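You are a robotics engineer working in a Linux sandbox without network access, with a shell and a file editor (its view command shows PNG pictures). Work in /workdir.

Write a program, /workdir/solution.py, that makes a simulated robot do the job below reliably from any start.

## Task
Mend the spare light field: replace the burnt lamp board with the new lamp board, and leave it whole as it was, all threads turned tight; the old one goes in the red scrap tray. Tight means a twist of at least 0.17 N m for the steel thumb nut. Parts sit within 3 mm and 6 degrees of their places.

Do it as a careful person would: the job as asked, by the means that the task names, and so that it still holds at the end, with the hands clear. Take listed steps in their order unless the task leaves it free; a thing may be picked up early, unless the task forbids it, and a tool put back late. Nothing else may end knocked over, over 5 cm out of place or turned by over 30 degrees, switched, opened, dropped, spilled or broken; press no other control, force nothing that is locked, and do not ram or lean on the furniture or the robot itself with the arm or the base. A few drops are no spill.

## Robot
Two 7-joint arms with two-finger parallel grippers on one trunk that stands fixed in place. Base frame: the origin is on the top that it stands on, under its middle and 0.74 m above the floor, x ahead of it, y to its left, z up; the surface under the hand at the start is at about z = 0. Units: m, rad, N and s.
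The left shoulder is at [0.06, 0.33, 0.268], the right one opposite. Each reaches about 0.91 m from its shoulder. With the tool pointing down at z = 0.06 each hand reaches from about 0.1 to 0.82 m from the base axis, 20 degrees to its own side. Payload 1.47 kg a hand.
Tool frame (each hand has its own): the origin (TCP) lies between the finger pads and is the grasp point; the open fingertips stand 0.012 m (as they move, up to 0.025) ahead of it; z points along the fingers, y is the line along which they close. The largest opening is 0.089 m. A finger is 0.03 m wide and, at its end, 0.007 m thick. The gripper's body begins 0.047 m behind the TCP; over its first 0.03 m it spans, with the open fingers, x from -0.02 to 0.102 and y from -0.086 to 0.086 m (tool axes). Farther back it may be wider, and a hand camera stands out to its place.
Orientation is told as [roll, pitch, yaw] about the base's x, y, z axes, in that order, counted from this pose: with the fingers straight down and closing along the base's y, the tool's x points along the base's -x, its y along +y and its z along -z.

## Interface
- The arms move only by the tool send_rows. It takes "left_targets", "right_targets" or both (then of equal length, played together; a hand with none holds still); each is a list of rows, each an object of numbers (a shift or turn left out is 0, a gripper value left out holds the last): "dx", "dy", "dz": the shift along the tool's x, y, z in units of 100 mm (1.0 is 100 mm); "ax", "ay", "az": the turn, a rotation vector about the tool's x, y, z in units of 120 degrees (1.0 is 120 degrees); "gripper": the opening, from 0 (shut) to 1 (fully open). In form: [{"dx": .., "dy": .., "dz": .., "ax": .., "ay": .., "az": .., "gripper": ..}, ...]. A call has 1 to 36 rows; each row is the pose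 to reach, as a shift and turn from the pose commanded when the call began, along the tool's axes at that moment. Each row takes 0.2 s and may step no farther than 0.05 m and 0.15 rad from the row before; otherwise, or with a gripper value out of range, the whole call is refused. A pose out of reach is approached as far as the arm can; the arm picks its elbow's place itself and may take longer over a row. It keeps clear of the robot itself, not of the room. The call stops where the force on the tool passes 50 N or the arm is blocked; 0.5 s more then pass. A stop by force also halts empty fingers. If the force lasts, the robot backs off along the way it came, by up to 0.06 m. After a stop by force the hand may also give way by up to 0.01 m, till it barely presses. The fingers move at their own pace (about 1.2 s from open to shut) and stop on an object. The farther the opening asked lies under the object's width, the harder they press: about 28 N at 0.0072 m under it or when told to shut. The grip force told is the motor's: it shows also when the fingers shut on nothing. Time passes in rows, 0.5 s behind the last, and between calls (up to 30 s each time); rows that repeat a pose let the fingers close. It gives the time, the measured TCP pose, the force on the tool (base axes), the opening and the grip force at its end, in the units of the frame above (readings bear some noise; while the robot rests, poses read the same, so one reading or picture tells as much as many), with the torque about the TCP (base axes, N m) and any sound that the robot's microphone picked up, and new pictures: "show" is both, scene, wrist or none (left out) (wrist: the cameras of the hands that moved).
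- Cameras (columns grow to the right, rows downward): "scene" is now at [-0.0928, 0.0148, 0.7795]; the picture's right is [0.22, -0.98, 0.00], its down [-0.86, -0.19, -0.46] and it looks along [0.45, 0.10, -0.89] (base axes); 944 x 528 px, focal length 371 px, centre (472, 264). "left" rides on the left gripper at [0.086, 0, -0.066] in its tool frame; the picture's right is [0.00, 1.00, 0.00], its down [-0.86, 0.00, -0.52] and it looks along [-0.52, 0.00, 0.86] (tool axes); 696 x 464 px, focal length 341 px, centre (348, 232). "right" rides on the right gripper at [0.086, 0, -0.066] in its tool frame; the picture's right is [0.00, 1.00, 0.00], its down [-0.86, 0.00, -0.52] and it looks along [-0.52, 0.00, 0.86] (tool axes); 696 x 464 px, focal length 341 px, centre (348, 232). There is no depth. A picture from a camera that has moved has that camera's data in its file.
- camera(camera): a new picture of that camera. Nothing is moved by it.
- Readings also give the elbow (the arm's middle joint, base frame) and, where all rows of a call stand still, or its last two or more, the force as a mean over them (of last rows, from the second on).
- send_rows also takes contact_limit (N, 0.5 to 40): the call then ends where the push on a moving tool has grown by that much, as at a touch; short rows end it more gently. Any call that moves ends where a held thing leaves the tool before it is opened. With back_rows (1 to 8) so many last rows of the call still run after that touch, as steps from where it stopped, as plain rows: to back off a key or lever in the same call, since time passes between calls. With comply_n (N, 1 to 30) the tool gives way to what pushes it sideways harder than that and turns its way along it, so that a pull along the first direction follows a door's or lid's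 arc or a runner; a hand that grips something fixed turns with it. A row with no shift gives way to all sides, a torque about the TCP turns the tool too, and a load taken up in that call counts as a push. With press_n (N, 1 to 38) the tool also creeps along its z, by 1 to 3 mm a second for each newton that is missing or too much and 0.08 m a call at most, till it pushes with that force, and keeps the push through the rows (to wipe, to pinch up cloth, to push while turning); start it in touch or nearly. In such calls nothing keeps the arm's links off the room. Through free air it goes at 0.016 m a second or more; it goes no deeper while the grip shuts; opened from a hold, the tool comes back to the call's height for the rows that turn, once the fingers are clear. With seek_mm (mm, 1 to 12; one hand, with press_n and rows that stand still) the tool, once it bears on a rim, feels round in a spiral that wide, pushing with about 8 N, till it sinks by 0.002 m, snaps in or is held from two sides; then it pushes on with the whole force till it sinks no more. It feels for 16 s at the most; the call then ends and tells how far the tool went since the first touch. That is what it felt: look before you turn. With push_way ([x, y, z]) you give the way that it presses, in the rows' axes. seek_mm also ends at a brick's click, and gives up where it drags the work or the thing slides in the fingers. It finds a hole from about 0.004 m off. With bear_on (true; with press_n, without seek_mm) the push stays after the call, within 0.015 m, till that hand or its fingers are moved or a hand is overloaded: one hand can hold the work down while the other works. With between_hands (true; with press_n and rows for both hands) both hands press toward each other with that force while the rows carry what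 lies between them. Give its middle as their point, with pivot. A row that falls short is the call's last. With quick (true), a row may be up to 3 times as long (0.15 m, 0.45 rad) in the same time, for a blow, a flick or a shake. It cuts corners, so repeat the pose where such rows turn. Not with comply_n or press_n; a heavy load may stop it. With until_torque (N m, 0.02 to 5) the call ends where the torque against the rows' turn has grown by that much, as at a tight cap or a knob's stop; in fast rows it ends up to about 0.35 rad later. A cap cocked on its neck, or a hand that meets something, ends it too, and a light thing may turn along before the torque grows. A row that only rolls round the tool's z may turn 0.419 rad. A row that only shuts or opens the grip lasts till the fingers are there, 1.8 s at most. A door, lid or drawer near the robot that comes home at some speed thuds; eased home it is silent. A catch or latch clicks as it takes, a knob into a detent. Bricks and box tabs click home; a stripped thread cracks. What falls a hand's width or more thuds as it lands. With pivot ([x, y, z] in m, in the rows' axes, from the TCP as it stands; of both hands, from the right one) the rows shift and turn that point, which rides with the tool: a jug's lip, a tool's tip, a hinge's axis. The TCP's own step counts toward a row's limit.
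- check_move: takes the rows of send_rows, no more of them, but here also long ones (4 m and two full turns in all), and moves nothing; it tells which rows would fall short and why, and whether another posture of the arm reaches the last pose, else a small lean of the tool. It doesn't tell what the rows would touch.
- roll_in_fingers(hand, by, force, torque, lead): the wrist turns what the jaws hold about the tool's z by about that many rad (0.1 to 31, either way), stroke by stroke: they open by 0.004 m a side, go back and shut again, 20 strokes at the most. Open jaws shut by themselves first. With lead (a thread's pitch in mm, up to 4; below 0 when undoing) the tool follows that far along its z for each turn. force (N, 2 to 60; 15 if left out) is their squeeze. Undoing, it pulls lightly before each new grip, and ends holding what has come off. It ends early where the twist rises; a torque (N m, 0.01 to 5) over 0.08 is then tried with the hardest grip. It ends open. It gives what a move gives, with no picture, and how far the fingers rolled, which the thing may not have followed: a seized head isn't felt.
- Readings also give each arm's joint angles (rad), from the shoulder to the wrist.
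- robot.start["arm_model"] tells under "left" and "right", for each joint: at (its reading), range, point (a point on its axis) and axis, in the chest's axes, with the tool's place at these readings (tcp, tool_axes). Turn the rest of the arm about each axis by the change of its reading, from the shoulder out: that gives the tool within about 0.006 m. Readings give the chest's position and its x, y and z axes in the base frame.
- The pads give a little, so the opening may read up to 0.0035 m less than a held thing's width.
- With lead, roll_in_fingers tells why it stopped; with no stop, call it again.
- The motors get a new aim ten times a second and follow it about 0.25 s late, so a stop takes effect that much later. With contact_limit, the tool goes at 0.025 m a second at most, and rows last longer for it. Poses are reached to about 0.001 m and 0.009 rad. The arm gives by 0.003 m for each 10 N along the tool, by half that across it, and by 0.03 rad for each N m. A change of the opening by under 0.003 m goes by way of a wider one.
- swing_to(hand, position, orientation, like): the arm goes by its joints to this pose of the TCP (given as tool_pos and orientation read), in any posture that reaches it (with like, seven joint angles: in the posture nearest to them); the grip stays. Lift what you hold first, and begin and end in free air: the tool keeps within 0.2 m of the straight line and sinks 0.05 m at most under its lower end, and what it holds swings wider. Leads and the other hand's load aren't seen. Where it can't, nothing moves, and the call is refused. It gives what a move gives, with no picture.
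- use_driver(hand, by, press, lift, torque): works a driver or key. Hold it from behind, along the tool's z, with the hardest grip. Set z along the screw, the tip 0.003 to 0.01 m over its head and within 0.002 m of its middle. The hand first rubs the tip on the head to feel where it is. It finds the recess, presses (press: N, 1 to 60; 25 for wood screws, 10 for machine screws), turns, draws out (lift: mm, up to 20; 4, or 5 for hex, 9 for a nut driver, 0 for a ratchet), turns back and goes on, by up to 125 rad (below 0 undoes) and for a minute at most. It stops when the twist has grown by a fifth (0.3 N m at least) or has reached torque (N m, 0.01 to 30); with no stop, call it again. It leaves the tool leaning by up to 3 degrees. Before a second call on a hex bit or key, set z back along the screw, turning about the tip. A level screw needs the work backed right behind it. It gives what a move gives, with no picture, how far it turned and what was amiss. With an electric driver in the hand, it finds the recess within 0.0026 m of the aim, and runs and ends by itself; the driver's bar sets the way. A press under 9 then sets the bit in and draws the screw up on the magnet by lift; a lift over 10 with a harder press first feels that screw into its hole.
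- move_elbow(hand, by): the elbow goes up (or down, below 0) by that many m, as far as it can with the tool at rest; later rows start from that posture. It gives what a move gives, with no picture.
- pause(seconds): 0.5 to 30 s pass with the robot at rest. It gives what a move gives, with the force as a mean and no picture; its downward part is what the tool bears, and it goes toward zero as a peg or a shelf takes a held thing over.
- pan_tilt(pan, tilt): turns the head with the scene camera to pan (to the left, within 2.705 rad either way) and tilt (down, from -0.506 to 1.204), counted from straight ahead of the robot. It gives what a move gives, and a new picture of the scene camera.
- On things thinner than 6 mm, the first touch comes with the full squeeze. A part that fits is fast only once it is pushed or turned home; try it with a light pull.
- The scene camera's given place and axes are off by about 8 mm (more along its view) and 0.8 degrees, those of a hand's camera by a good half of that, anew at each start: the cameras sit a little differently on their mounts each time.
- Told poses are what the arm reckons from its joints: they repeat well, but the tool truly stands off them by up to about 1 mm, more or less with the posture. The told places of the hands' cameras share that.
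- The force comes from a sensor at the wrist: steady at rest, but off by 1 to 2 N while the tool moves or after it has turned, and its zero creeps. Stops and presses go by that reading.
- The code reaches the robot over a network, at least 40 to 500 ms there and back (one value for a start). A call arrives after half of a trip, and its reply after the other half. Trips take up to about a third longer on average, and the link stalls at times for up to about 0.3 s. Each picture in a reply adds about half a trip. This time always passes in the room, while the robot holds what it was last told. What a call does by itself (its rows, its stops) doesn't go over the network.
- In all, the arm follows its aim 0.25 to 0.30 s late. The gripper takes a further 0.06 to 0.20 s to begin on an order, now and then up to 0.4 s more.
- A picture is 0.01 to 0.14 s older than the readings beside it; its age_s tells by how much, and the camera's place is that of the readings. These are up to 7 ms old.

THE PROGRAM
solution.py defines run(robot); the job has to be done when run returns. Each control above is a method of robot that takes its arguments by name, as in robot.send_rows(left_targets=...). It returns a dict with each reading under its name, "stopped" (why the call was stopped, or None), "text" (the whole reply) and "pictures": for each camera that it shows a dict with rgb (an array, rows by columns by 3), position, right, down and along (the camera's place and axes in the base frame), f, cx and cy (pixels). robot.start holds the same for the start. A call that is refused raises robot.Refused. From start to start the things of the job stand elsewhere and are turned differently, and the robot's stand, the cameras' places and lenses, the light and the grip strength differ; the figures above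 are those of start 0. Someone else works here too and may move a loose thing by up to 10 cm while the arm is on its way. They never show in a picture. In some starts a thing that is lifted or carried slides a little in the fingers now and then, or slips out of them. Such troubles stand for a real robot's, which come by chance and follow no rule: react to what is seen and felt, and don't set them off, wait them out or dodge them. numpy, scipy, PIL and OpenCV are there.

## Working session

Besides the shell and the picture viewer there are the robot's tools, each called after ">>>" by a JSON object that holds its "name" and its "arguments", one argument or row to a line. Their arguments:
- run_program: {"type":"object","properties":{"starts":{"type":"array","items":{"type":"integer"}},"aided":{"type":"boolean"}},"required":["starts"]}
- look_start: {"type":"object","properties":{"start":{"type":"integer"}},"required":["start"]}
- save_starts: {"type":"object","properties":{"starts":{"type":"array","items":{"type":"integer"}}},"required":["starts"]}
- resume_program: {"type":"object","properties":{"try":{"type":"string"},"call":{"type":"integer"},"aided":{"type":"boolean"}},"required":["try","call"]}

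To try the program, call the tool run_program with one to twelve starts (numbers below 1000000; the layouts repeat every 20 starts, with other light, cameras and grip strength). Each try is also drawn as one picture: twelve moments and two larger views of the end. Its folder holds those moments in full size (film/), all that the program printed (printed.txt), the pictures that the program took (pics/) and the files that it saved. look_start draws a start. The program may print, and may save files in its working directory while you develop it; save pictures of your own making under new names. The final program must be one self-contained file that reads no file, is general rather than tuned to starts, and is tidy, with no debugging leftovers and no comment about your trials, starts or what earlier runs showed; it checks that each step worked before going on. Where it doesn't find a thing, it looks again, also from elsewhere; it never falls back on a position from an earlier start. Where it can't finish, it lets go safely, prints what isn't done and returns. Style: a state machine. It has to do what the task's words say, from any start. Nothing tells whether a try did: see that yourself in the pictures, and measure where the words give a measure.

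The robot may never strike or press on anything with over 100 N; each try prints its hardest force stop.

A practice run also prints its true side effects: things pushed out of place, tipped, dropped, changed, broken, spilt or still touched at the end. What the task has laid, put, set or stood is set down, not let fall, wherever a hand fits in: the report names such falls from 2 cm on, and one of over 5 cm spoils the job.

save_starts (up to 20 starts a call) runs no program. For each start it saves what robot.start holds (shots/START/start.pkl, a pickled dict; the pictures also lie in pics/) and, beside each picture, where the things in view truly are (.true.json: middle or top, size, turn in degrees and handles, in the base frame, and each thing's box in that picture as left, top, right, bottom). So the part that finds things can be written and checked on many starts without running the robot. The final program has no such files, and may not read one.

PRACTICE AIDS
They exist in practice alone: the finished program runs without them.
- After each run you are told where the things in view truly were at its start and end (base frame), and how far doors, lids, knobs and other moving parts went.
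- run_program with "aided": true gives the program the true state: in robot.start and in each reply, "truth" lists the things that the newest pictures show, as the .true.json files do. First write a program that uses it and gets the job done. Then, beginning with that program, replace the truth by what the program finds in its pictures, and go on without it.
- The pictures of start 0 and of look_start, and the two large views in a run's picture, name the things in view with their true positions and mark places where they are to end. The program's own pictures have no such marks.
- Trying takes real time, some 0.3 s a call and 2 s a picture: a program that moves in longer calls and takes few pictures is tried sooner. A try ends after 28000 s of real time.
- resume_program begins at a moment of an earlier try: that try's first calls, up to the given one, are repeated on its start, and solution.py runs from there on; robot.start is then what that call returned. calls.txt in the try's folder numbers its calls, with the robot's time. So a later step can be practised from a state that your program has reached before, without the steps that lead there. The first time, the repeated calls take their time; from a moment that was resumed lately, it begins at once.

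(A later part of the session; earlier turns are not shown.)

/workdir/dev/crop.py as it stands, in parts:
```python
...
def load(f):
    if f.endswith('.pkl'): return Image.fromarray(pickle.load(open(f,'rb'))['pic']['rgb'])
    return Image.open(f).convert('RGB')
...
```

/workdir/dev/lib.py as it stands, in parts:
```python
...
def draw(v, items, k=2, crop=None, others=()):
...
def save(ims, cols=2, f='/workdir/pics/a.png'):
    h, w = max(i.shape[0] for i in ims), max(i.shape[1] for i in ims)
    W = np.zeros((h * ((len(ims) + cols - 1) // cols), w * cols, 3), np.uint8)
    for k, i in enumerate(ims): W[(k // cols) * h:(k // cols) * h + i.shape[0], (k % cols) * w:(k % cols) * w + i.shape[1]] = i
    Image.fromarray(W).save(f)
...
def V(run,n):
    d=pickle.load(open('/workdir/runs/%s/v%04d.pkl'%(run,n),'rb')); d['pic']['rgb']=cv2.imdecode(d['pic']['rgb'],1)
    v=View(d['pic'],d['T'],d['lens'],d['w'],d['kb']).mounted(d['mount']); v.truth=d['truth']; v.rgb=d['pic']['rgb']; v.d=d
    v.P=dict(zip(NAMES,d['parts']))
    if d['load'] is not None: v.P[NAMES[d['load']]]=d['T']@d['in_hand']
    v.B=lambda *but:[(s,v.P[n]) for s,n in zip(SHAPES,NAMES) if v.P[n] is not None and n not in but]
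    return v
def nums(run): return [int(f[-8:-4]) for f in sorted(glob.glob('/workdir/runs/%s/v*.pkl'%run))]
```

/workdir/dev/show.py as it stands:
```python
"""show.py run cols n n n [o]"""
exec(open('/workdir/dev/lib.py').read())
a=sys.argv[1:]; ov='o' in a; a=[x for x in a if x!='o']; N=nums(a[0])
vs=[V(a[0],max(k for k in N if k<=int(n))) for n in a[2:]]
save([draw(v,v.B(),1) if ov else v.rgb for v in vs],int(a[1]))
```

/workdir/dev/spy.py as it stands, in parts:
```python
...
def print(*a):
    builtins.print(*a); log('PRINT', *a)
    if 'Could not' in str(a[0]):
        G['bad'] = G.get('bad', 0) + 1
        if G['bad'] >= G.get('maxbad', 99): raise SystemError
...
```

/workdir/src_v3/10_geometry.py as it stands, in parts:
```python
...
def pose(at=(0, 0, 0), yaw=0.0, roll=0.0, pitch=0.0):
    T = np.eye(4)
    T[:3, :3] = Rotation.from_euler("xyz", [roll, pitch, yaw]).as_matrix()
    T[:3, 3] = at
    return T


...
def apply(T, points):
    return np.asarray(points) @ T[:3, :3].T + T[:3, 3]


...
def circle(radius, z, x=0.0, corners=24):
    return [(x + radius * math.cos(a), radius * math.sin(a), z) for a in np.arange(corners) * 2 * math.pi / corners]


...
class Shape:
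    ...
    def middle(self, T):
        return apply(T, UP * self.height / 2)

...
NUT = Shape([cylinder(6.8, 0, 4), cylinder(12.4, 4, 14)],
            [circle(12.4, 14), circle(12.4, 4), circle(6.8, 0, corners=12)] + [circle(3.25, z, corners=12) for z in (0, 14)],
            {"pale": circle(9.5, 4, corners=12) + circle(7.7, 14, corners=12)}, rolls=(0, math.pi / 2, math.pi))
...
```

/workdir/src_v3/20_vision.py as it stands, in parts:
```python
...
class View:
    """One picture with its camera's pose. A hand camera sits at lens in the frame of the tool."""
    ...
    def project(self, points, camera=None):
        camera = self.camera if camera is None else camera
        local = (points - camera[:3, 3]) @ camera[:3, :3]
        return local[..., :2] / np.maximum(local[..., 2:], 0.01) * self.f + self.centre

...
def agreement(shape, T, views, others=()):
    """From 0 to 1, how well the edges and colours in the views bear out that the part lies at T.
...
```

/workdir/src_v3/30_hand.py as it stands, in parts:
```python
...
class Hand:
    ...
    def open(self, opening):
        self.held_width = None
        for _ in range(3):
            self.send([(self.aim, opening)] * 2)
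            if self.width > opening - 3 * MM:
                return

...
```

View /workdir/pics/a.png

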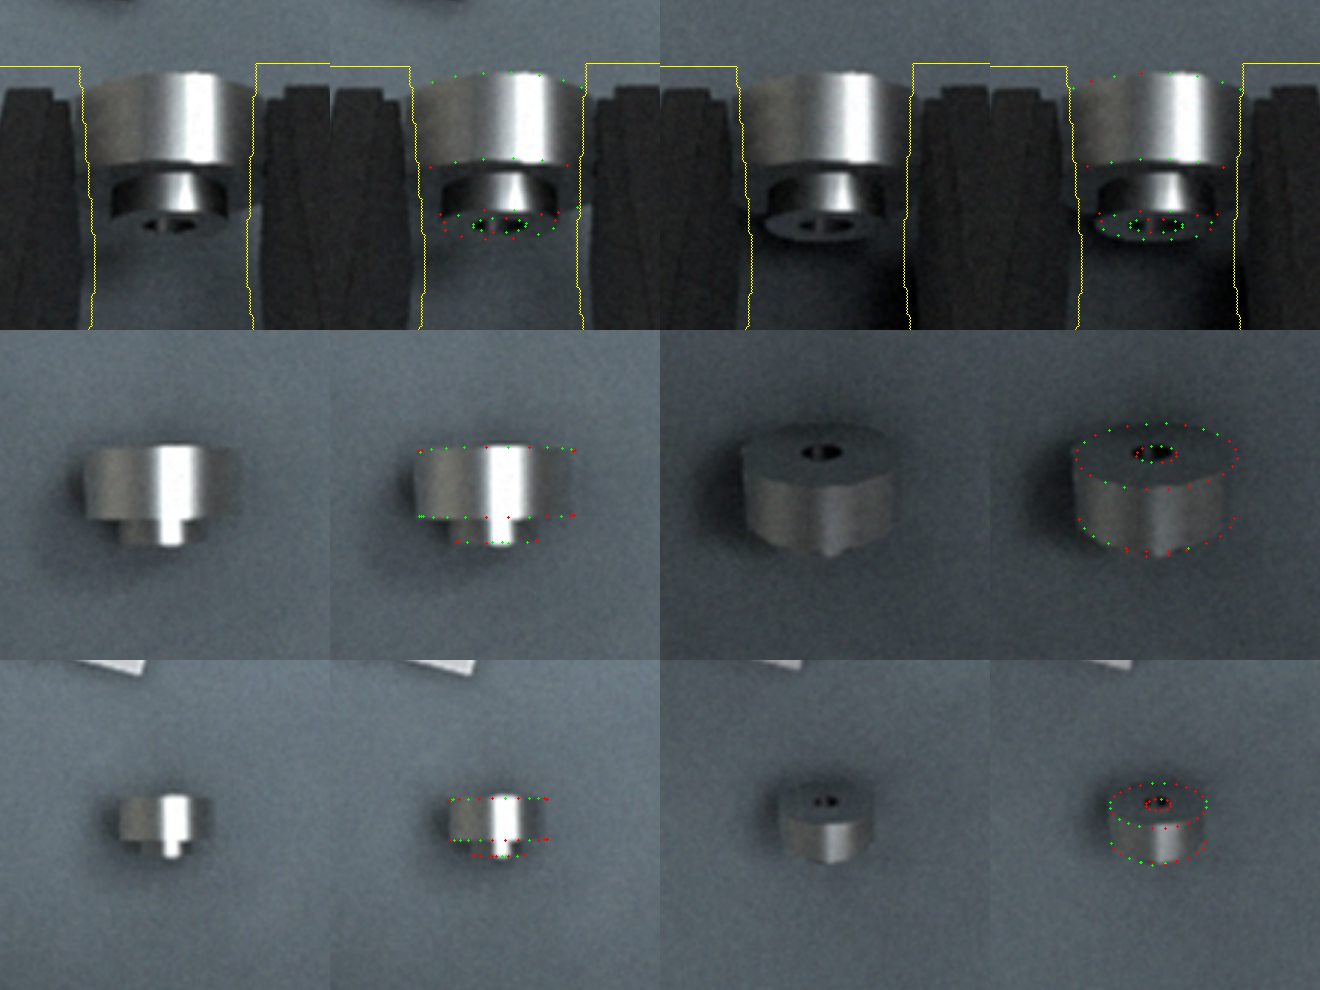

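```bash
cd /workdir && awk '{n=substr($2,2)+0; if(n>=318 && n<=356) print}' runs/014_start14/log.txt | cut -c1-250; echo; awk '{n=substr($2,2)+0; if(n>356 && n<=470) print}' runs/014_start14/log.txt | grep -v '      \. .* $' | cut -c1-250
```

```text
 684.6 #318       . send 1 {'show': 'wrist'} p [423.2 -37.1  70.7] o [0.173, 0.0, 1.578] F [0.1, -0.2, -0.1] Tz 0.0 w 0.0201 q [ 1.5  0.6 -0.8  1.9  0.7  1.1 -1.2] el [0.1178, 0.135, 0.4849]  
 686.2 #319       . send 1  p [421.2 -37.1  64.5] o [0.173, 0.0, 1.578] F [0.0, -0.1, -0.1] Tz 0.01 w 0.0201 q [ 1.5  0.6 -0.8  1.9  0.7  1.1 -1.3] el [0.1179, 0.1331, 0.484]  
 687.3 #320       . send 1  p [421.3 -37.1  62.2] o [0.173, 0.0, 1.578] F [-0.3, 0.0, 0.0] Tz 0.0 w 0.0201 q [ 1.5  0.6 -0.8  1.9  0.7  1.1 -1.3] el [0.1192, 0.1322, 0.4828]  
 688.5 #321       . send 1  p [420.8 -37.4  58.7] o [0.173, 0.0, 1.578] F [0.4, 0.0, 0.1] Tz 0.01 w 0.0201 q [ 1.5  0.6 -0.8  1.9  0.7  1.  -1.3] el [0.1191, 0.1311, 0.482]  
 690.5 #322       . send 6 {'contact_limit': 4.0} p [417.9 -37.   42.8] o [0.168, 0.002, 1.574] F [-0.4, -0.1, 0.0] Tz 0.01 w 0.0201 q [ 1.5  0.7 -0.8  1.9  0.7  1.  -1.3] el [0.12, 0.127, 0.477]  
 690.5 #322   reached field frame [366.3  -3.4  19.3] y90.3 t0.0 ERR [ 0.3 -0.4  0.3] y-90.0 t0 cost 0.00 [-34.   -51.79  33.74]
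 692.4 #323       . send 2  p [418.3 -36.9  42.9] o [0.168, 0.002, 1.574] F [-0.1, -0.2, 0.0] Tz -0.02 w 0.0077 q [ 1.5  0.7 -0.8  1.9  0.7  1.  -1.3] el [0.1211, 0.1269, 0.477]  
 696.3 #324       . send 15 {'contact_limit': 4.0} p [418.  -37.   71.1] o [0.166, 0.003, 1.574] F [0.1, 0.3, -0.7] Tz 0.01 w 0.0077 q [ 1.5  0.6 -0.8  1.9  0.7  1.1 -1.2] el [0.114, 0.137, 0.4881]  
 697.4 #325       . send 1 {'show': 'wrist'} p [418.  -36.9  70.9] o [0.166, 0.002, 1.574] F [0.2, 0.1, -0.7] Tz 0.0 w 0.0077 q [ 1.5  0.6 -0.8  1.9  0.7  1.1 -1.2] el [0.114, 0.137, 0.4881]  
 697.4 #325    refine1 field frame [365.3  -3.   46.2] y90.4 t0.2 ERR [ 0.3 -0.  -0.8] y-90.0 t0 q0.76
 697.4 #325   in hand [-34.11  46.16  42.81] [-0.2   9.35  0.06]
 699.2 #326       . send 2  p [417.5 -36.3 112.2] o [0.166, 0.003, 1.574] F [0.0, 0.1, 0.1] Tz 0.0 w 0.0 q [ 1.5  0.5 -0.9  1.9  0.6  1.1 -1.2] el [0.1089, 0.155, 0.5041]  
 699.2 #326 PRINT Could not put the frame back yet: the part slipped out of the fingers
 699.2 #326 STATE recover 
 700.9 #327       . send 2  p [417.6 -36.3 111.9] o [0.168, 0.002, 1.574] F [0.0, 0.0, -0.1] Tz 0.0 w 0.0201 q [ 1.5  0.5 -0.9  1.9  0.6  1.1 -1.2] el [0.1092, 0.155, 0.503]  
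 702.0 #328       . send 1  p [421.8 -37.  136.8] o [0.166, 0.003, 1.574] F [0.1, -0.3, 0.0] Tz -0.02 w 0.0201 q [ 1.5  0.5 -0.9  1.8  0.6  1.2 -1.2] el [0.1071, 0.1598, 0.5081]  
 703.1 #329       . send 1  p [422.  -36.4 149.8] o [0.166, 0.002, 1.572] F [0.0, 0.0, -0.1] Tz -0.01 w 0.0201 q [ 1.5  0.5 -0.9  1.8  0.5  1.2 -1.2] el [0.1061, 0.1649, 0.5121]  
 705.0 #330       . send 5  p [287.3  -1.9 269.2] o [-0.007, 0.009, 1.564] F [0.1, -0.2, 0.1] Tz 0.0 w 0.0201 q [ 1.9 -0.4 -0.8  2.2 -0.3  1.2 -0.3] el [0.1259, 0.394, 0.5509]  
 707.3 #331       . swin 0 {'hand': 'left'} p [288.2  -3.7 270.1] o [0.0, 0.0, 1.568] F [0.2, 0.0, -0.1] Tz 0.0 w 0.0201 q [ 0.8 -0.2  0.1  2.2  0.   1.2 -0.6] el [0.041, 0.341, 0.5651]  
 707.3 #331 STATE mount frame
 709.1 #332       . send 4  p [364.1  56.4 194.5] o [-0.002, 0.34, 1.571] F [-0.2, 0.2, -1.3] Tz 0.0 w 0.0887 q [ 0.8 -0.3 -0.2  2.5  0.3  0.7 -1.2] el [0.041, 0.362, 0.5629]  
 710.2 #333       . send 1 {'show': 'wrist'} p [364.2  56.3 194.6] o [-0.004, 0.34, 1.571] F [0.4, -0.1, -1.1] Tz -0.02 w 0.0887 q [ 0.8 -0.3 -0.2  2.5  0.3  0.7 -1.2] el [0.041, 0.362, 0.5629]  
 712.0 #334       . send 4  p [364.6 -37.1 199.6] o [-0.005, -0.119, 1.578] F [0.1, 0.2, 0.4] Tz 0.0 w 0.0887 q [ 0.9  0.1  0.1  2.  -0.1  1.2 -0.6] el [0.1148, 0.2618, 0.5529]  
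 713.1 #335       . send 1 {'show': 'wrist'} p [364.4 -36.9 199.6] o [-0.005, -0.117, 1.578] F [0.1, 0.1, 0.3] Tz 0.0 w 0.0887 q [ 0.9  0.1  0.1  2.  -0.1  1.1 -0.6] el [0.1151, 0.2629, 0.5529]  
 713.1 #335    refine2 field frame [226.3  -4.5  47.9] y91.1 t0.5 ERR [-149.7    5.5   28.9] y-88.0 t0 q0.09
 713.1 #335    search field frame ['field frame [376.4  -9.7  19.1] y92.0 t0.1 ERR [0.4 0.3 0.1] y-88.0 t0 q0.92']
 716.6 #336       . send 4  p [375.9  49.  126.1] o [0.0, 0.339, 1.569] F [0.3, 0.3, -1.3] Tz 0.0 w 0.0887 q [ 0.7 -0.1 -0.1  2.5  0.5  0.6 -1.3] el [0.0799, 0.3179, 0.5651]  
 717.7 #337       . send 1 {'show': 'wrist'} p [375.9  49.2 125.7] o [0.0, 0.335, 1.57] F [0.3, -0.1, -1.1] Tz -0.01 w 0.0887 q [ 0.7 -0.1 -0.1  2.5  0.5  0.6 -1.3] el [0.0799, 0.3179, 0.5651]  
 719.7 #338       . send 4  p [375.9  -5.2 140.3] o [0.0, -0.124, 1.576] F [0.3, -0.1, 0.6] Tz 0.01 w 0.0887 q [ 0.8  0.1  0.   2.1 -0.1  1.  -0.7] el [0.123, 0.2609, 0.5508]  
 720.9 #339       . send 1 {'show': 'wrist'} p [376.   -5.1 140.3] o [0.0, -0.122, 1.576] F [0.1, 0.0, 0.5] Tz 0.01 w 0.0887 q [ 0.8  0.1  0.   2.1 -0.1  1.  -0.7] el [0.123, 0.2609, 0.5508]  
 720.9 #339    refine2 field frame [376.3  -9.7  18.6] y91.9 t0.3 ERR [ 0.3  0.3 -0.4] y-88.0 t0 q0.86
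 723.8 #340       . send 5  p [225.7  54.  155.7] o [0.0, 0.338, 1.574] F [0.3, -0.1, -1.3] Tz -0.01 w 0.0887 q [ 1.  -0.6 -0.   2.9  0.3  0.6 -0.9] el [-0.012, 0.4351, 0.537]  
 724.9 #341       . send 1 {'show': 'wrist'} p [226.1  53.8 155.8] o [0.0, 0.337, 1.574] F [0.2, -0.2, -1.5] Tz -0.01 w 0.0887 q [ 1.  -0.6 -0.   2.9  0.3  0.6 -0.9] el [-0.012, 0.4343, 0.5371]  
 726.8 #342       . send 4  p [226.5  -0.2 170. ] o [-0.004, -0.119, 1.576] F [0.4, -0.4, 0.1] Tz 0.0 w 0.0887 q [ 0.9 -0.2  0.3  2.4 -0.   1.  -0.4] el [0.0459, 0.3251, 0.565]  
 727.9 #343       . send 1 {'show': 'wrist'} p [226.2  -0.  170. ] o [-0.004, -0.117, 1.576] F [0.2, -0.4, 0.3] Tz 0.0 w 0.0887 q [ 0.9 -0.2  0.3  2.4 -0.   1.  -0.4] el [0.0459, 0.3251, 0.565]  
 727.9 #343    refine2 pane [226.3  -4.1  49. ] y91.1 t0.1 ERR [ 0.3 -0.1 -0. ] y-89.0 t0 q0.86
 727.9 #343   field housing [226.1  -3.8  35.5] y90.7 t0.0 ERR [ 0.1  0.2 -0.5] y-89.0 t0
 731.1 #345       . send 6  p [434.5 -41.5  86.4] o [0.173, -0.002, 1.606] F [0.1, -0.5, 0.1] Tz -0.03 w 0.0201 q [ 0.6  0.5  0.1  1.8  0.1  1.  -0.8] el [0.198, 0.2219, 0.509]  
 732.2 #346       . send 1  p [433.6 -41.3  70.1] o [0.169, 0.0, 1.606] F [0.1, 0.1, 0.0] Tz 0.01 w 0.0201 q [ 0.6  0.5  0.1  1.9  0.1  0.9 -0.8] el [0.202, 0.2179, 0.5038]  
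 733.2 #347       . send 1 {'show': 'wrist'} p [433.6 -41.2  69.9] o [0.169, 0.0, 1.606] F [-0.3, -0.1, -0.1] Tz 0.01 w 0.0201 q [ 0.6  0.5  0.1  1.9  0.1  0.9 -0.8] el [0.202, 0.2181, 0.505]  
 734.7 #348       . send 1  p [431.8 -41.5  64.2] o [0.169, 0.0, 1.606] F [0.1, 0.0, -0.1] Tz 0.0 w 0.0201 q [ 0.6  0.5  0.1  1.9  0.1  0.9 -0.8] el [0.203, 0.217, 0.503]  
 735.8 #349       . send 1  p [431.4 -41.3  61.3] o [0.169, 0.0, 1.606] F [0.1, -0.2, 0.0] Tz 0.01 w 0.0201 q [ 0.6  0.5  0.1  1.9  0.1  0.9 -0.8] el [0.2039, 0.217, 0.5019]  
 736.9 #350       . send 1  p [431.6 -41.8  58.5] o [0.166, 0.0, 1.606] F [-0.8, -0.3, 1.4] Tz -0.01 w 0.0201 q [ 0.6  0.5  0.1  1.9  0.1  0.9 -0.8] el [0.205, 0.2158, 0.502]  
 738.4 #351       . send 6 {'contact_limit': 4.0} p [432.2 -41.3  56.6] o [0.169, -0.002, 1.606] F [0.2, -0.1, 0.1] Tz 0.0 w 0.0201 q [ 0.6  0.5  0.1  1.9  0.1  0.9 -0.8] el [0.206, 0.2151, 0.5011] STOP stopped in row 3 (left hand): the force on the 
 738.4 #351 PRINT Could not put the frame back yet: the fingers did not get around the frame
 738.4 #351 STATE recover 
 739.7 #352       . send 2  p [432.4 -41.7  57. ] o [0.169, 0.0, 1.606] F [0.1, -0.1, 0.2] Tz 0.0 w 0.0201 q [ 0.6  0.5  0.1  1.9  0.1  0.9 -0.8] el [0.206, 0.2151, 0.5011]  
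 740.8 #353       . send 1  p [436.3 -41.   81.5] o [0.169, -0.002, 1.606] F [-0.2, 0.4, 0.0] Tz 0.01 w 0.0201 q [ 0.6  0.5  0.1  1.8  0.1  1.  -0.8] el [0.2001, 0.2208, 0.5069]  
 742.2 #354       . send 2  p [436.5 -41.3 150.9] o [0.167, 0.0, 1.606] F [0.2, 0.1, 0.2] Tz 0.0 w 0.0201 q [ 0.6  0.4  0.1  1.8  0.1  1.1 -0.8] el [0.1808, 0.236, 0.5231]  
 744.3 #355       . send 5  p [287.9  -3.6 270.6] o [0.002, 0.0, 1.574] F [0.1, -0.1, 0.1] Tz -0.01 w 0.0201 q [ 0.7 -0.3  0.2  2.2  0.1  1.2 -0.7] el [0.0339, 0.3349, 0.5648]  
 745.5 #356       . swin 0 {'hand': 'left'} p [287.2  -3.8 270.1] o [0.004, 0.0, 1.574] F [0.2, 0.0, 0.1] Tz 0.0 w 0.0201 q [ 0.8 -0.2  0.2  2.2  0.   1.2 -0.6] el [0.0388, 0.339, 0.5651]  
 745.5 #356 STATE mount frame

 751.6 #360    refine2 field frame [376.3  -9.9  18.5] y91.9 t0.4 ERR [ 0.3  0.1 -0.5] y-88.0 t0 q0.82
 758.4 #364    refine2 pane [226.2  -4.3  48.9] y91.0 t0.3 ERR [ 0.2 -0.3 -0.1] y-89.0 t0 q0.84
 758.4 #364   field housing [226.2  -3.7  35.5] y90.7 t0.0 ERR [ 0.2  0.3 -0.5] y-89.0 t0
 769.0 #372 PRINT Could not put the frame back yet: the fingers did not get around the frame
 769.0 #372 STATE recover 
 776.2 #377 STATE mount frame
 782.3 #381    refine2 field frame [376.5  -9.6  18.8] y92.0 t0.4 ERR [ 0.5  0.4 -0.2] y-88.0 t0 q0.91
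 789.3 #385    refine2 pane [226.1  -4.3  48.9] y91.0 t0.1 ERR [ 0.1 -0.3 -0.1] y-89.0 t0 q0.87
 789.3 #385   field housing [226.   -3.6  35.5] y90.6 t0.0 ERR [-0.   0.4 -0.5] y-89.0 t0
 800.3 #393 PRINT Could not put the frame back yet: the fingers did not get around the frame
 800.3 #393 STATE recover 
 807.1 #398 STATE mount frame
 813.3 #402    refine2 field frame [376.6  -9.8  18.6] y92.0 t0.2 ERR [ 0.6  0.2 -0.4] y-88.0 t0 q0.87
 821.7 #406    refine2 pane [226.1  -4.5  49. ] y91.1 t0.1 ERR [ 0.1 -0.5  0. ] y-89.0 t0 q0.88
 821.7 #406   field housing [226.1  -3.9  35.5] y90.7 t0.0 ERR [ 0.1  0.1 -0.5] y-89.0 t0
 833.2 #414 PRINT Could not put the frame back yet: the fingers did not get around the frame
 833.2 #414 STATE recover 
 840.3 #419 STATE mount frame
 846.3 #423    refine2 field frame [376.5  -9.9  19.1] y92.0 t0.0 ERR [0.5 0.1 0.1] y-88.0 t0 q0.90
 853.3 #427    refine2 pane [226.   -4.1  49.1] y91.0 t0.2 ERR [ 0.  -0.1  0.1] y-89.0 t0 q0.87
 853.3 #427   field housing [225.9  -3.5  35.5] y90.8 t0.0 ERR [-0.1  0.5 -0.5] y-89.0 t0
 865.0 #435   reached field frame [376.4  -9.9  19.2] y92.0 t0.0 ERR [0.4 0.1 0.2] y-88.0 t0 cost 0.00 [-34.   -51.79  33.74]
 871.5 #438    refine1 field frame [375.2  -9.6  46. ] y92.3 t0.3 ERR [-0.8  0.4 -1. ] y-88.0 t0 q0.75
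 871.5 #438   in hand [-34.42  46.12  44.27] [-0.18  9.34  0.06]
 876.6 #441    refine1 field frame [226.4  -2.6  86.9] y90.6 t0.1 ERR [-0.6  0.4 -1.1] y-90.0 t1 q0.73
 876.6 #441   in hand [-34.51  46.1   44.49] [-0.17  9.38  0.08]
 885.0 #446    refine1 field frame [226.   -3.3  54.5] y91.1 t1.8 ERR [-0.   0.7 -0.5] y-89.0 t1 q0.78
 885.0 #446   in hand [-34.39  46.6   42.98] [-0.13  7.74  0.08]
 885.0 #446   lowered 2.2 goal [225.92  -3.52  44.  ] off [-0.23  0.17  0.54] tilt 1.8
 893.9 #452    refine2 field frame [226.4  -3.6  54.4] y90.8 t0.2 ERR [0.4 0.4 0.4] y-89.0 t0 q0.86
 893.9 #452 STATE fasten thumb nut
 893.9 #452 STATE mount thumb nut
 902.8 #458    refine2 nut [ 306.5 -131.1   15.9] y90.0 t0.9 ERR [ 0.5  0.9 -0.1] y-133.0 t0 q0.76
 902.8 #458    refine2 nut [ 306.5 -131.1   19.9] y90.0 t177.9 ERR [0.5 0.9 3.9] y-133.0 t0 q0.47
 909.8 #462    refine2 field frame [226.5  -3.7  53.8] y90.8 t0.0 ERR [ 0.5  0.3 -0.2] y-89.0 t0 q0.89
 909.8 #462   field housing [226.2  -3.7  35.5] y90.5 t0.0 ERR [ 0.2  0.3 -0.5] y-89.0 t0
 920.9 #470   reached nut [ 306.6 -131.1   15.8] y90.0 t0.0 ERR [ 0.6  0.9 -0.2] y-133.0 t0 cost 0.00 [ 0.    0.   27.92]
```

```bash
cd /workdir && python dev/show.py 014_start14 2 325 335 339 346 o
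```

```text
(no output)
```

View /workdir/pics/a.png

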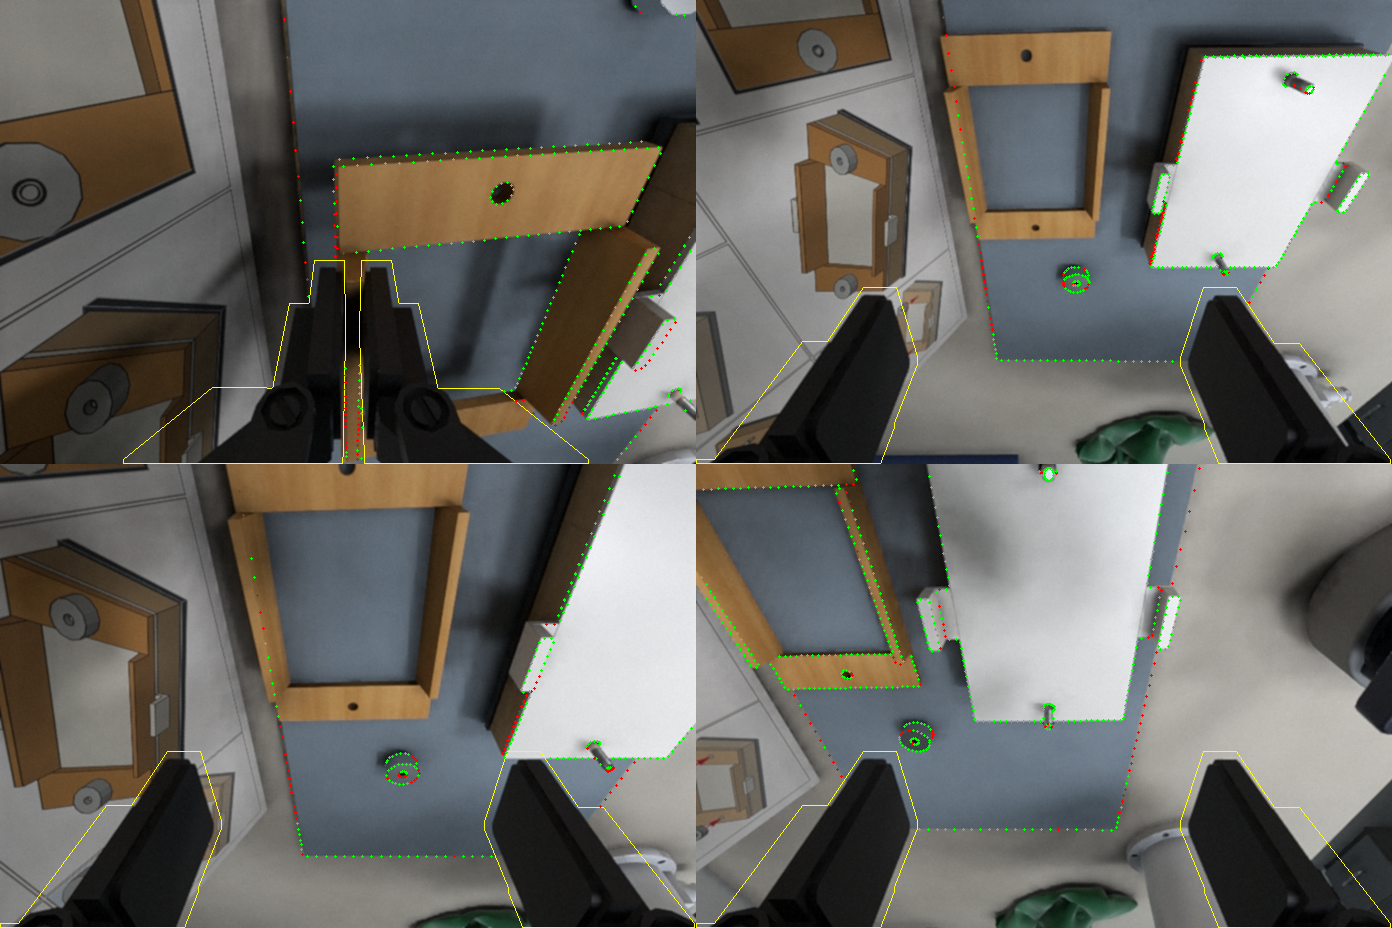

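```bash
cd /workdir && python - <<'E'
import json,glob
for s in range(20):
    f=glob.glob(f'shots/{s}/pics/*scene.true.json')[0]
    d=json.load(open(f)); d=d if isinstance(d,list) else d.get('things',d)
    L=[t for t in d if 'leaflet' in t['name']][0]; K=[t for t in d if 'kit' in t['name']][0]
    if s==14: print(L)
    print(s,[round((a-b)*1000) for a,b in zip(L['centre'],K['centre'])],L['yaw'],K['yaw'],L['tilt'],L['size'],K['centre'])
E
ls runs/014_start14/film; cat dev/crop.py
```

```text
0 [273, 53, 128] -90.0 -90.0 0 [0.42, 0.193, 0.265] [0.3, 0.045, 0.005]
1 [262, -47, 128] -92.0 -90.0 0 [0.42, 0.193, 0.265] [0.3, 0.045, 0.005]
2 [267, -57, 128] -88.0 -90.0 0 [0.42, 0.193, 0.265] [0.35, -0.005, 0.005]
3 [265, 8, 128] -89.0 -90.0 0 [0.42, 0.193, 0.265] [0.3, 0.045, 0.005]
4 [270, -26, 128] -87.0 -90.0 0 [0.42, 0.193, 0.265] [0.3, 0.045, 0.005]
5 [278, 34, 128] -90.0 -90.0 0 [0.42, 0.193, 0.265] [0.35, 0.095, 0.005]
6 [282, -27, 128] -90.0 -90.0 0 [0.42, 0.193, 0.265] [0.3, 0.045, 0.005]
7 [273, -24, 128] -91.0 -90.0 0 [0.42, 0.193, 0.265] [0.3, 0.045, 0.005]
8 [255, 0, 128] -90.0 -90.0 0 [0.42, 0.193, 0.265] [0.35, 0.095, 0.005]
9 [254, -41, 128] -90.0 -90.0 0 [0.42, 0.193, 0.265] [0.3, 0.045, 0.005]
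10 [263, 45, 128] -90.0 -90.0 0 [0.42, 0.193, 0.265] [0.35, -0.055, 0.005]
11 [282, 130, 128] -86.0 -90.0 0 [0.42, 0.193, 0.265] [0.286, 0.049, 0.005]
12 [271, 11, 128] -93.0 -90.0 0 [0.42, 0.193, 0.265] [0.35, 0.095, 0.005]
13 [256, 14, 128] -91.0 -90.0 0 [0.42, 0.193, 0.265] [0.3, -0.005, 0.005]
{'name': 'light field leaflet', 'centre': [0.546, -0.017, 0.133], 'size': [0.42, 0.193, 0.265], 'yaw': -91.0, 'tilt': 0, 'foot_top_z': [0.0, 0.265], 'box': [339, 13, 558, 186]}
14 [258, -14, 128] -91.0 -89.0 0 [0.42, 0.193, 0.265] [0.288, -0.003, 0.005]
15 [272, 17, 128] -92.0 -90.0 0 [0.42, 0.193, 0.265] [0.35, -0.055, 0.005]
16 [258, -21, 128] -90.0 -90.0 0 [0.42, 0.193, 0.265] [0.3, -0.005, 0.005]
17 [267, -74, 128] -88.0 -90.0 0 [0.42, 0.193, 0.265] [0.35, 0.095, 0.005]
18 [273, -30, 128] -89.0 -90.0 0 [0.42, 0.193, 0.265] [0.3, 0.045, 0.005]
19 [270, 38, 128] -88.0 -90.0 0 [0.42, 0.193, 0.265] [0.3, 0.045, 0.005]
00_0s.png
01_38s.png
02_98s.png
03_144s.png
04_218s.png
05_314s.png
06_433s.png
07_595s.png
08_817s.png
09_955s.png
10_1118s.png
11_1258s.png
import sys, pickle, numpy as np
from PIL import Image
def load(f):
    if f.endswith('.pkl'): return Image.fromarray(pickle.load(open(f,'rb'))['pic']['rgb'])
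    return Image.open(f).convert('RGB')
out=sys.argv[1]; ims=[]
for a in sys.argv[2:]:
    f,b=a.split(':'); x0,y0,x1,y1,k=map(int,b.split(','))
    im=load(f).crop((x0,y0,x1,y1)); ims.append(im.resize((im.size[0]*k,im.size[1]*k),Image.BICUBIC))
W=Image.new('RGB',(sum(i.size[0] for i in ims),max(i.size[1] for i in ims))); x=0
for i in ims: W.paste(i,(x,0)); x+=i.size[0]
W.save(out)
```

```bash
cd /workdir && python - <<'E'
exec(open('dev/lib.py').read())
d=pickle.load(open('shots/14/start.pkl','rb'))
ims=[]
L=pose((0.546,-0.017,0),math.radians(-1))
def ov(v,rgb):
    im=rgb.copy()
    for dx,c in ((0.193,(255,0,0)),(0.134,(0,255,0))):
        P=apply(L,[(-0.0965,-0.21,0),(-0.0965,0.21,0),(-0.0965+dx,0.21,0.265),(-0.0965+dx,-0.21,0.265)])
        pts=np.vstack([np.linspace(a,b,60) for a,b in zip(P,np.roll(P,-1,0))])
        for q in v.project(pts): cv2.circle(im,tuple(int(a) for a in q.clip(-9999,9999)),1,c,-1)
    return im
for k in ('scene','left','right'):
    ims.append(ov(View(d['pictures'][k]),d['pictures'][k]['rgb'])[:464,:696])
N=nums('014_start14'); v=V('014_start14',N[1]); ims.append(ov(v,v.rgb))
save(ims,2)
E
```

```text
(no output)
```

View /workdir/pics/a.png

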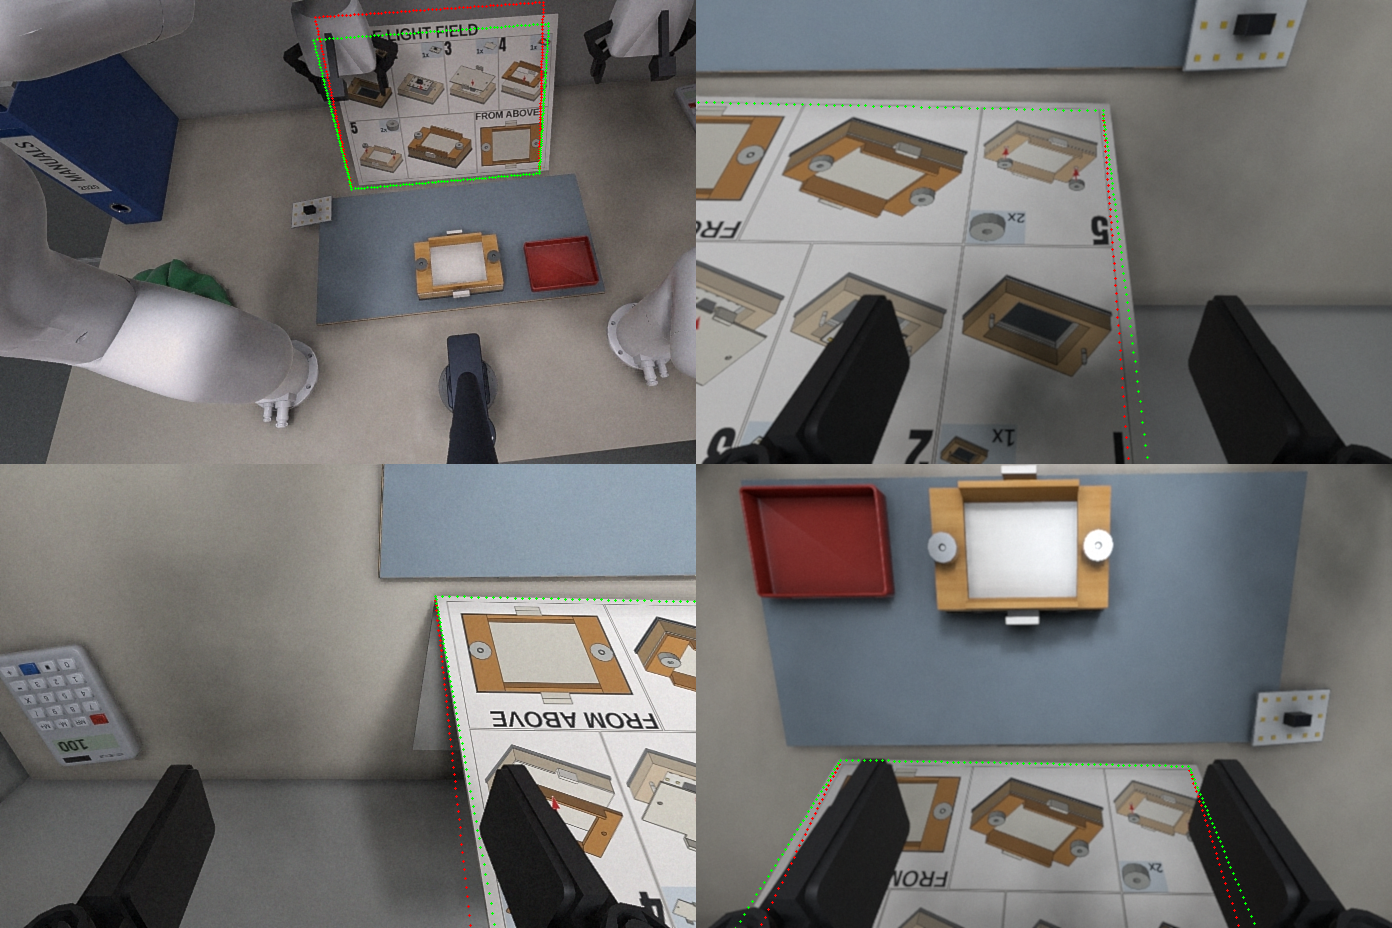

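```bash
cd /workdir && awk '{n=substr($2,2)+0; if((n>=121 && n<=126)||(n>=135&&n<=141)||(n>=150&&n<=170)) print}' runs/014_start3/log.txt | cut -c1-230; python - <<'E'
exec(open('dev/lib.py').read())
run='014_start3'
ims=[]
T=pose((0.2639,0.1518,0.023),math.radians(-90),pitch=math.pi)
for n in [119,121,125,139,154,161]:
    v=V(run,n)
    P=v.P['nut1'] if n>160 else T
    c=v.project(NUT.middle(P)[None])[0].astype(int)
    cr=(max(c[0]-55,0),max(c[1]-55,0),c[0]+55,c[1]+55)
    ims+= [draw(v,[],3,cr),draw(v,[(NUT,P)],3,cr,v.B('nut1'))]
    print(n,agreement(NUT,P,[v],v.B('nut1')))
save(ims,4)
E
```

```text
 327.2 #121       . send 1 {'show': 'wrist'} p [263.9 171.8 101.8] o [0.002, -0.122, 1.571] F [-0.1, 0.2, 0.0] Tz -0.01 w 0.0889 q [ 0.7 -0.5  0.   2.9 -0.1  0.8 -0.8] el [-0.006, 0.386, 0.5531]  
 327.2 #121    refine2 nut [264.1 151.3  15.8] y-44.5 t5.9 ERR [ 1.1 -0.7 -0.2] y-31.0 t180 q0.51
 327.2 #121    refine2 nut [263.9 151.6  16.2] y-44.7 t177.4 ERR [ 0.9 -0.4  0.2] y-31.0 t180 q0.54
 335.0 #123       . send 25  p [263.8 175.7  87.1] o [-0.002, -0.524, -1.573] F [-0.1, 1.0, -1.0] Tz 0.01 w 0.0356 q [-0.  -0.7  0.4  3.1  1.1  0.9  1.1] el [-0.081, 0.3068, 0.529]  
 336.3 #124       . send 1  p [263.4 175.2  62.9] o [-0.003, -0.524, -1.571] F [-0.6, 0.5, -1.0] Tz 0.06 w 0.0356 q [ 0.1 -0.5  0.3  3.1  1.2  0.7  1. ] el [-0.0361, 0.323, 0.5498]  
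 337.4 #125       . send 1 {'show': 'wrist'} p [263.2 175.3  62.9] o [-0.002, -0.522, -1.571] F [-0.3, 0.3, -1.1] Tz 0.03 w 0.0356 q [ 0.1 -0.5  0.3  3.1  1.2  0.7  1. ] el [-0.0369, 0.3231, 0.5488]  
 337.4 #125 PRINT Could not undo the second thumb nut yet: the thumb nut is no longer where it was
 337.4 #125 STATE recover 
 338.9 #126       . send 2  p [263.2 175.3  62.9] o [-0.003, -0.522, -1.571] F [-0.4, 0.4, -1.1] Tz 0.04 w 0.0356 q [ 0.1 -0.5  0.3  3.1  1.2  0.7  1. ] el [-0.0369, 0.3231, 0.5488]  
 355.6 #135       . send 1 {'show': 'wrist'} p [263.9 173.5 103.8] o [-0.002, -0.122, 1.571] F [0.0, 0.1, 0.4] Tz -0.01 w 0.0889 q [ 0.7 -0.5 -0.   2.9 -0.1  0.8 -0.8] el [-0.0081, 0.3897, 0.5509]  
 355.6 #135    refine2 nut [264.  152.4  16. ] y-85.8 t175.0 ERR [1.  0.4 0. ] y-31.0 t180 q0.62
 355.6 #135    refine2 nut [263.6 152.8  15.8] y-92.5 t7.8 ERR [ 0.6  0.8 -0.2] y-31.0 t180 q0.54
 363.4 #137       . send 25  p [263.9 176.1  87.3] o [0.005, -0.524, -1.566] F [-0.5, 0.5, -1.0] Tz 0.04 w 0.036 q [ 0.  -0.7  0.4  3.1  1.1  0.8  1.1] el [-0.0842, 0.308, 0.5269]  
 364.4 #138       . send 1  p [263.9 176.   86.3] o [0.005, -0.524, -1.569] F [-0.2, 0.8, -1.2] Tz 0.0 w 0.036 q [ 0.  -0.7  0.4  3.1  1.1  0.8  1.1] el [-0.0831, 0.3081, 0.528]  ["left hand out of reach, approached as far as the 
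 365.5 #139       . send 1 {'show': 'wrist'} p [264.  176.1  86.4] o [0.007, -0.524, -1.569] F [-0.4, 0.8, -1.3] Tz 0.02 w 0.036 q [ 0.  -0.7  0.4  3.1  1.1  0.8  1.1] el [-0.0831, 0.3081, 0.528]  
 366.8 #140       . send 1  p [263.6 174.9  84.7] o [0.005, -0.523, -1.571] F [-0.4, 0.4, -1.1] Tz 0.02 w 0.036 q [ 0.  -0.7  0.4  3.1  1.1  0.8  1.1] el [-0.0812, 0.309, 0.53]  ["left hand out of reach, approached as far as the a
 366.8 #140 PRINT Could not undo the second thumb nut yet: the arm fell short of a pose
 366.8 #140 STATE recover 
 368.1 #141       . send 2  p [263.9 175.4  84.9] o [0.007, -0.524, -1.569] F [-0.2, 0.5, -1.2] Tz 0.02 w 0.036 q [ 0.  -0.7  0.4  3.1  1.1  0.8  1.1] el [-0.081, 0.309, 0.5289]  
 384.9 #150       . send 1 {'show': 'wrist'} p [264.6 173.9 104. ] o [0.0, -0.122, 1.571] F [-0.1, -0.1, 0.2] Tz 0.0 w 0.0886 q [ 0.7 -0.5  0.   2.9 -0.1  0.8 -0.8] el [-0.009, 0.3881, 0.552]  
 384.9 #150    refine2 nut [264.  152.2  16.4] y-91.7 t175.6 ERR [1.  0.2 0.4] y-31.0 t180 q0.63
 384.9 #150    refine2 nut [264.3 152.4  12.7] y-97.5 t5.5 ERR [ 1.3  0.4 -3.3] y-31.0 t180 q0.50
 392.6 #152       . send 25  p [264.1 175.8  87.7] o [-0.007, -0.524, -1.566] F [-0.2, 0.8, -0.9] Tz 0.0 w 0.0356 q [-0.  -0.7  0.4  3.1  1.1  0.9  1.1] el [-0.0801, 0.307, 0.5289]  
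 394.0 #153       . send 1  p [264.2 175.6  63. ] o [-0.007, -0.522, -1.569] F [-0.4, 0.5, -1.2] Tz 0.04 w 0.0356 q [ 0.1 -0.5  0.4  3.1  1.2  0.7  1. ] el [-0.036, 0.319, 0.5499]  
 395.0 #154       . send 1 {'show': 'wrist'} p [264.2 175.6  63.2] o [-0.006, -0.522, -1.569] F [-0.4, 0.6, -1.4] Tz 0.05 w 0.0356 q [ 0.1 -0.5  0.4  3.1  1.2  0.7  1. ] el [-0.037, 0.3189, 0.5491]  
 396.4 #155       . send 1  p [264.1 169.4  58.8] o [-0.006, -0.522, -1.569] F [-0.1, 0.4, -1.3] Tz 0.0 w 0.0356 q [ 0.1 -0.4  0.4  3.1  1.3  0.7  1. ] el [-0.025, 0.3192, 0.5528]  
 397.4 #156       . send 1  p [263.8 169.3  55.3] o [0.003, -0.524, -1.574] F [-0.4, 0.4, -1.2] Tz 0.03 w 0.0356 q [ 0.1 -0.4  0.4  3.1  1.3  0.6  0.9] el [-0.021, 0.32, 0.554]  
 398.5 #157       . send 1  p [264.2 169.4  51.9] o [0.003, -0.524, -1.574] F [-0.4, 0.5, -1.1] Tz 0.04 w 0.0356 q [ 0.1 -0.4  0.4  3.1  1.3  0.6  0.9] el [-0.0139, 0.3192, 0.5559]  
 400.5 #158       . send 6 {'contact_limit': 4.0} p [264.6 161.5  38.4] o [-0.007, -0.522, -1.569] F [0.3, 0.1, 0.1] Tz -0.02 w 0.0356 q [ 0.1 -0.3  0.4  3.   1.4  0.6  0.8] el [0.0179, 0.3151, 0.5619]  
 400.5 #158   reached nut [263.9 151.9  15.9] y-90.0 t180.0 ERR [ 0.9 -0.1 -0.1] y-31.0 t180 cost 8.12 [ -9.49   0.   -15.45]
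 402.4 #159       . send 2  p [264.6 161.7  38.4] o [-0.005, -0.522, -1.569] F [0.0, 0.2, 0.1] Tz 0.01 w 0.023 q [ 0.1 -0.3  0.4  3.   1.4  0.6  0.8] el [0.017, 0.3149, 0.562]  
 406.0 #160       . send 14 {'contact_limit': 4.0} p [263.9 161.5  66.7] o [-0.005, -0.522, -1.569] F [-0.3, -0.4, -0.5] Tz 0.02 w 0.023 q [ 0.1 -0.5  0.4  3.1  1.2  0.7  1. ] el [-0.0371, 0.3219, 0.5489]  
 407.1 #161       . send 1 {'show': 'wrist'} p [263.8 161.4  66.7] o [-0.007, -0.522, -1.569] F [-0.3, -0.3, -0.4] Tz 0.02 w 0.023 q [ 0.1 -0.5  0.4  3.1  1.2  0.7  1. ] el [-0.0359, 0.3219, 0.5499]  
 407.1 #161    refine1 nut [263.5 152.4  45. ] y-89.4 t179.0 ERR [0.5 2.4 1. ] y-23.0 t180 q0.46
 407.1 #161    refine1 nut [263.5 152.8  45. ] y-90.5 t179.0 ERR [0.5 2.8 1. ] y-23.0 t180 q0.42
 407.1 #161   in hand [-0.82 -0.07 17.72] [  -0.08 -179.28   30.23]
 408.7 #162       . send 1  p [263.5 162.4  79. ] o [-0.007, -0.522, -1.569] F [0.2, -0.6, -0.3] Tz -0.03 w 0.023 q [ 0.1 -0.6  0.4  3.1  1.2  0.7  1.1] el [-0.058, 0.3239, 0.541]  
 414.5 #163       . send 25  p [347.2 243.4  79.2] o [0.0, 1.04, 1.571] F [1.0, 1.9, -0.1] Tz -0.11 w 0.023 q [-0.   0.1 -0.3  2.7  1.1  1.2 -2.8] el [0.1361, 0.348, 0.5547]  
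 415.8 #164       . send 2  p [346.6 243.2  49. ] o [0.004, 1.04, 1.574] F [0.8, 1.8, -0.2] Tz -0.09 w 0.023 q [-0.   0.2 -0.3  2.7  1.1  1.2 -2.9] el [0.1711, 0.3479, 0.544]  
 416.8 #165       . send 1 {'show': 'wrist'} p [346.4 243.   49.6] o [0.005, 1.04, 1.574] F [1.0, 1.8, 0.1] Tz -0.1 w 0.023 q [-0.   0.2 -0.3  2.7  1.1  1.2 -2.9] el [0.17, 0.3479, 0.544]  
 416.8 #165    refine1 nut [346.5 221.2  40. ] y-142.7 t89.9 ERR [0.5 1.2 1. ] y180.0 t91 q0.34
 416.8 #165    refine1 nut [346.3 221.2  39.9] y-180.0 t90.0 ERR [0.3 1.2 0.9] y180.0 t91 q0.40
 416.8 #165   in hand [-0.84 -0.09 17.68] [ -0.11 178.94  30.42]
 420.3 #166       . send 9 {'contact_limit': 3.0} p [346.7 242.7  34.5] o [0.004, 1.04, 1.574] F [0.0, 0.1, 0.7] Tz -0.03 w 0.023 q [-0.   0.3 -0.3  2.6  1.2  1.2 -2.9] el [0.1869, 0.3481, 0.5359] STOP stopped in row 9 (left hand)
 421.3 #167       . send 1 {'show': 'wrist'} p [346.7 242.7  34.5] o [0.004, 1.04, 1.574] F [0.2, 0.1, 0.5] Tz -0.02 w 0.023 q [-0.   0.3 -0.3  2.6  1.2  1.2 -2.9] el [0.1869, 0.3481, 0.5359]  
 421.3 #167    refine1 nut [347.  221.2  25.9] y-147.7 t89.9 ERR [1.  1.2 1.9] y180.0 t91 q0.35
 421.3 #167    refine1 nut [346.8 220.9  24.8] y21.3 t90.1 ERR [0.8 0.9 0.8] y180.0 t91 q0.43
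 421.3 #167   in hand [-0.83 -0.09 17.62] [  -0.09 -179.41   30.31]
 421.3 #167   lowered -0.0 goal [346.45 227.98  24.87] off [ 0.32 -0.06 -0.01] tilt 90.1
 423.6 #168       . send 2  p [346.7 242.7  34.4] o [0.004, 1.04, 1.574] F [-0.4, -0.1, -0.1] Tz 0.04 w 0.036 q [-0.   0.3 -0.3  2.6  1.2  1.2 -2.9] el [0.1869, 0.3481, 0.5359]  
 424.6 #169       . send 1  p [346.9 264.7  47.2] o [0.002, 1.039, 1.574] F [-0.4, 0.2, 0.2] Tz 0.04 w 0.036 q [-0.1  0.2 -0.3  2.6  1.1  1.2 -2.9] el [0.1759, 0.3541, 0.541]  
 426.7 #170       . send 6  p [346.9 279.5  93.3] o [-0.002, 0.34, 1.576] F [-0.6, -1.5, 0.4] Tz 0.02 w 0.0889 q [ 0.  -0.4 -0.   2.8  0.5  0.7 -2. ] el [0.0068, 0.3341, 0.561]  
119 0.6234947707083758
121 0.5501254332557384
125 0.25750455353475316
139 0.5021134043669374
154 0.380701498498401
161 0.09482202160115566
```

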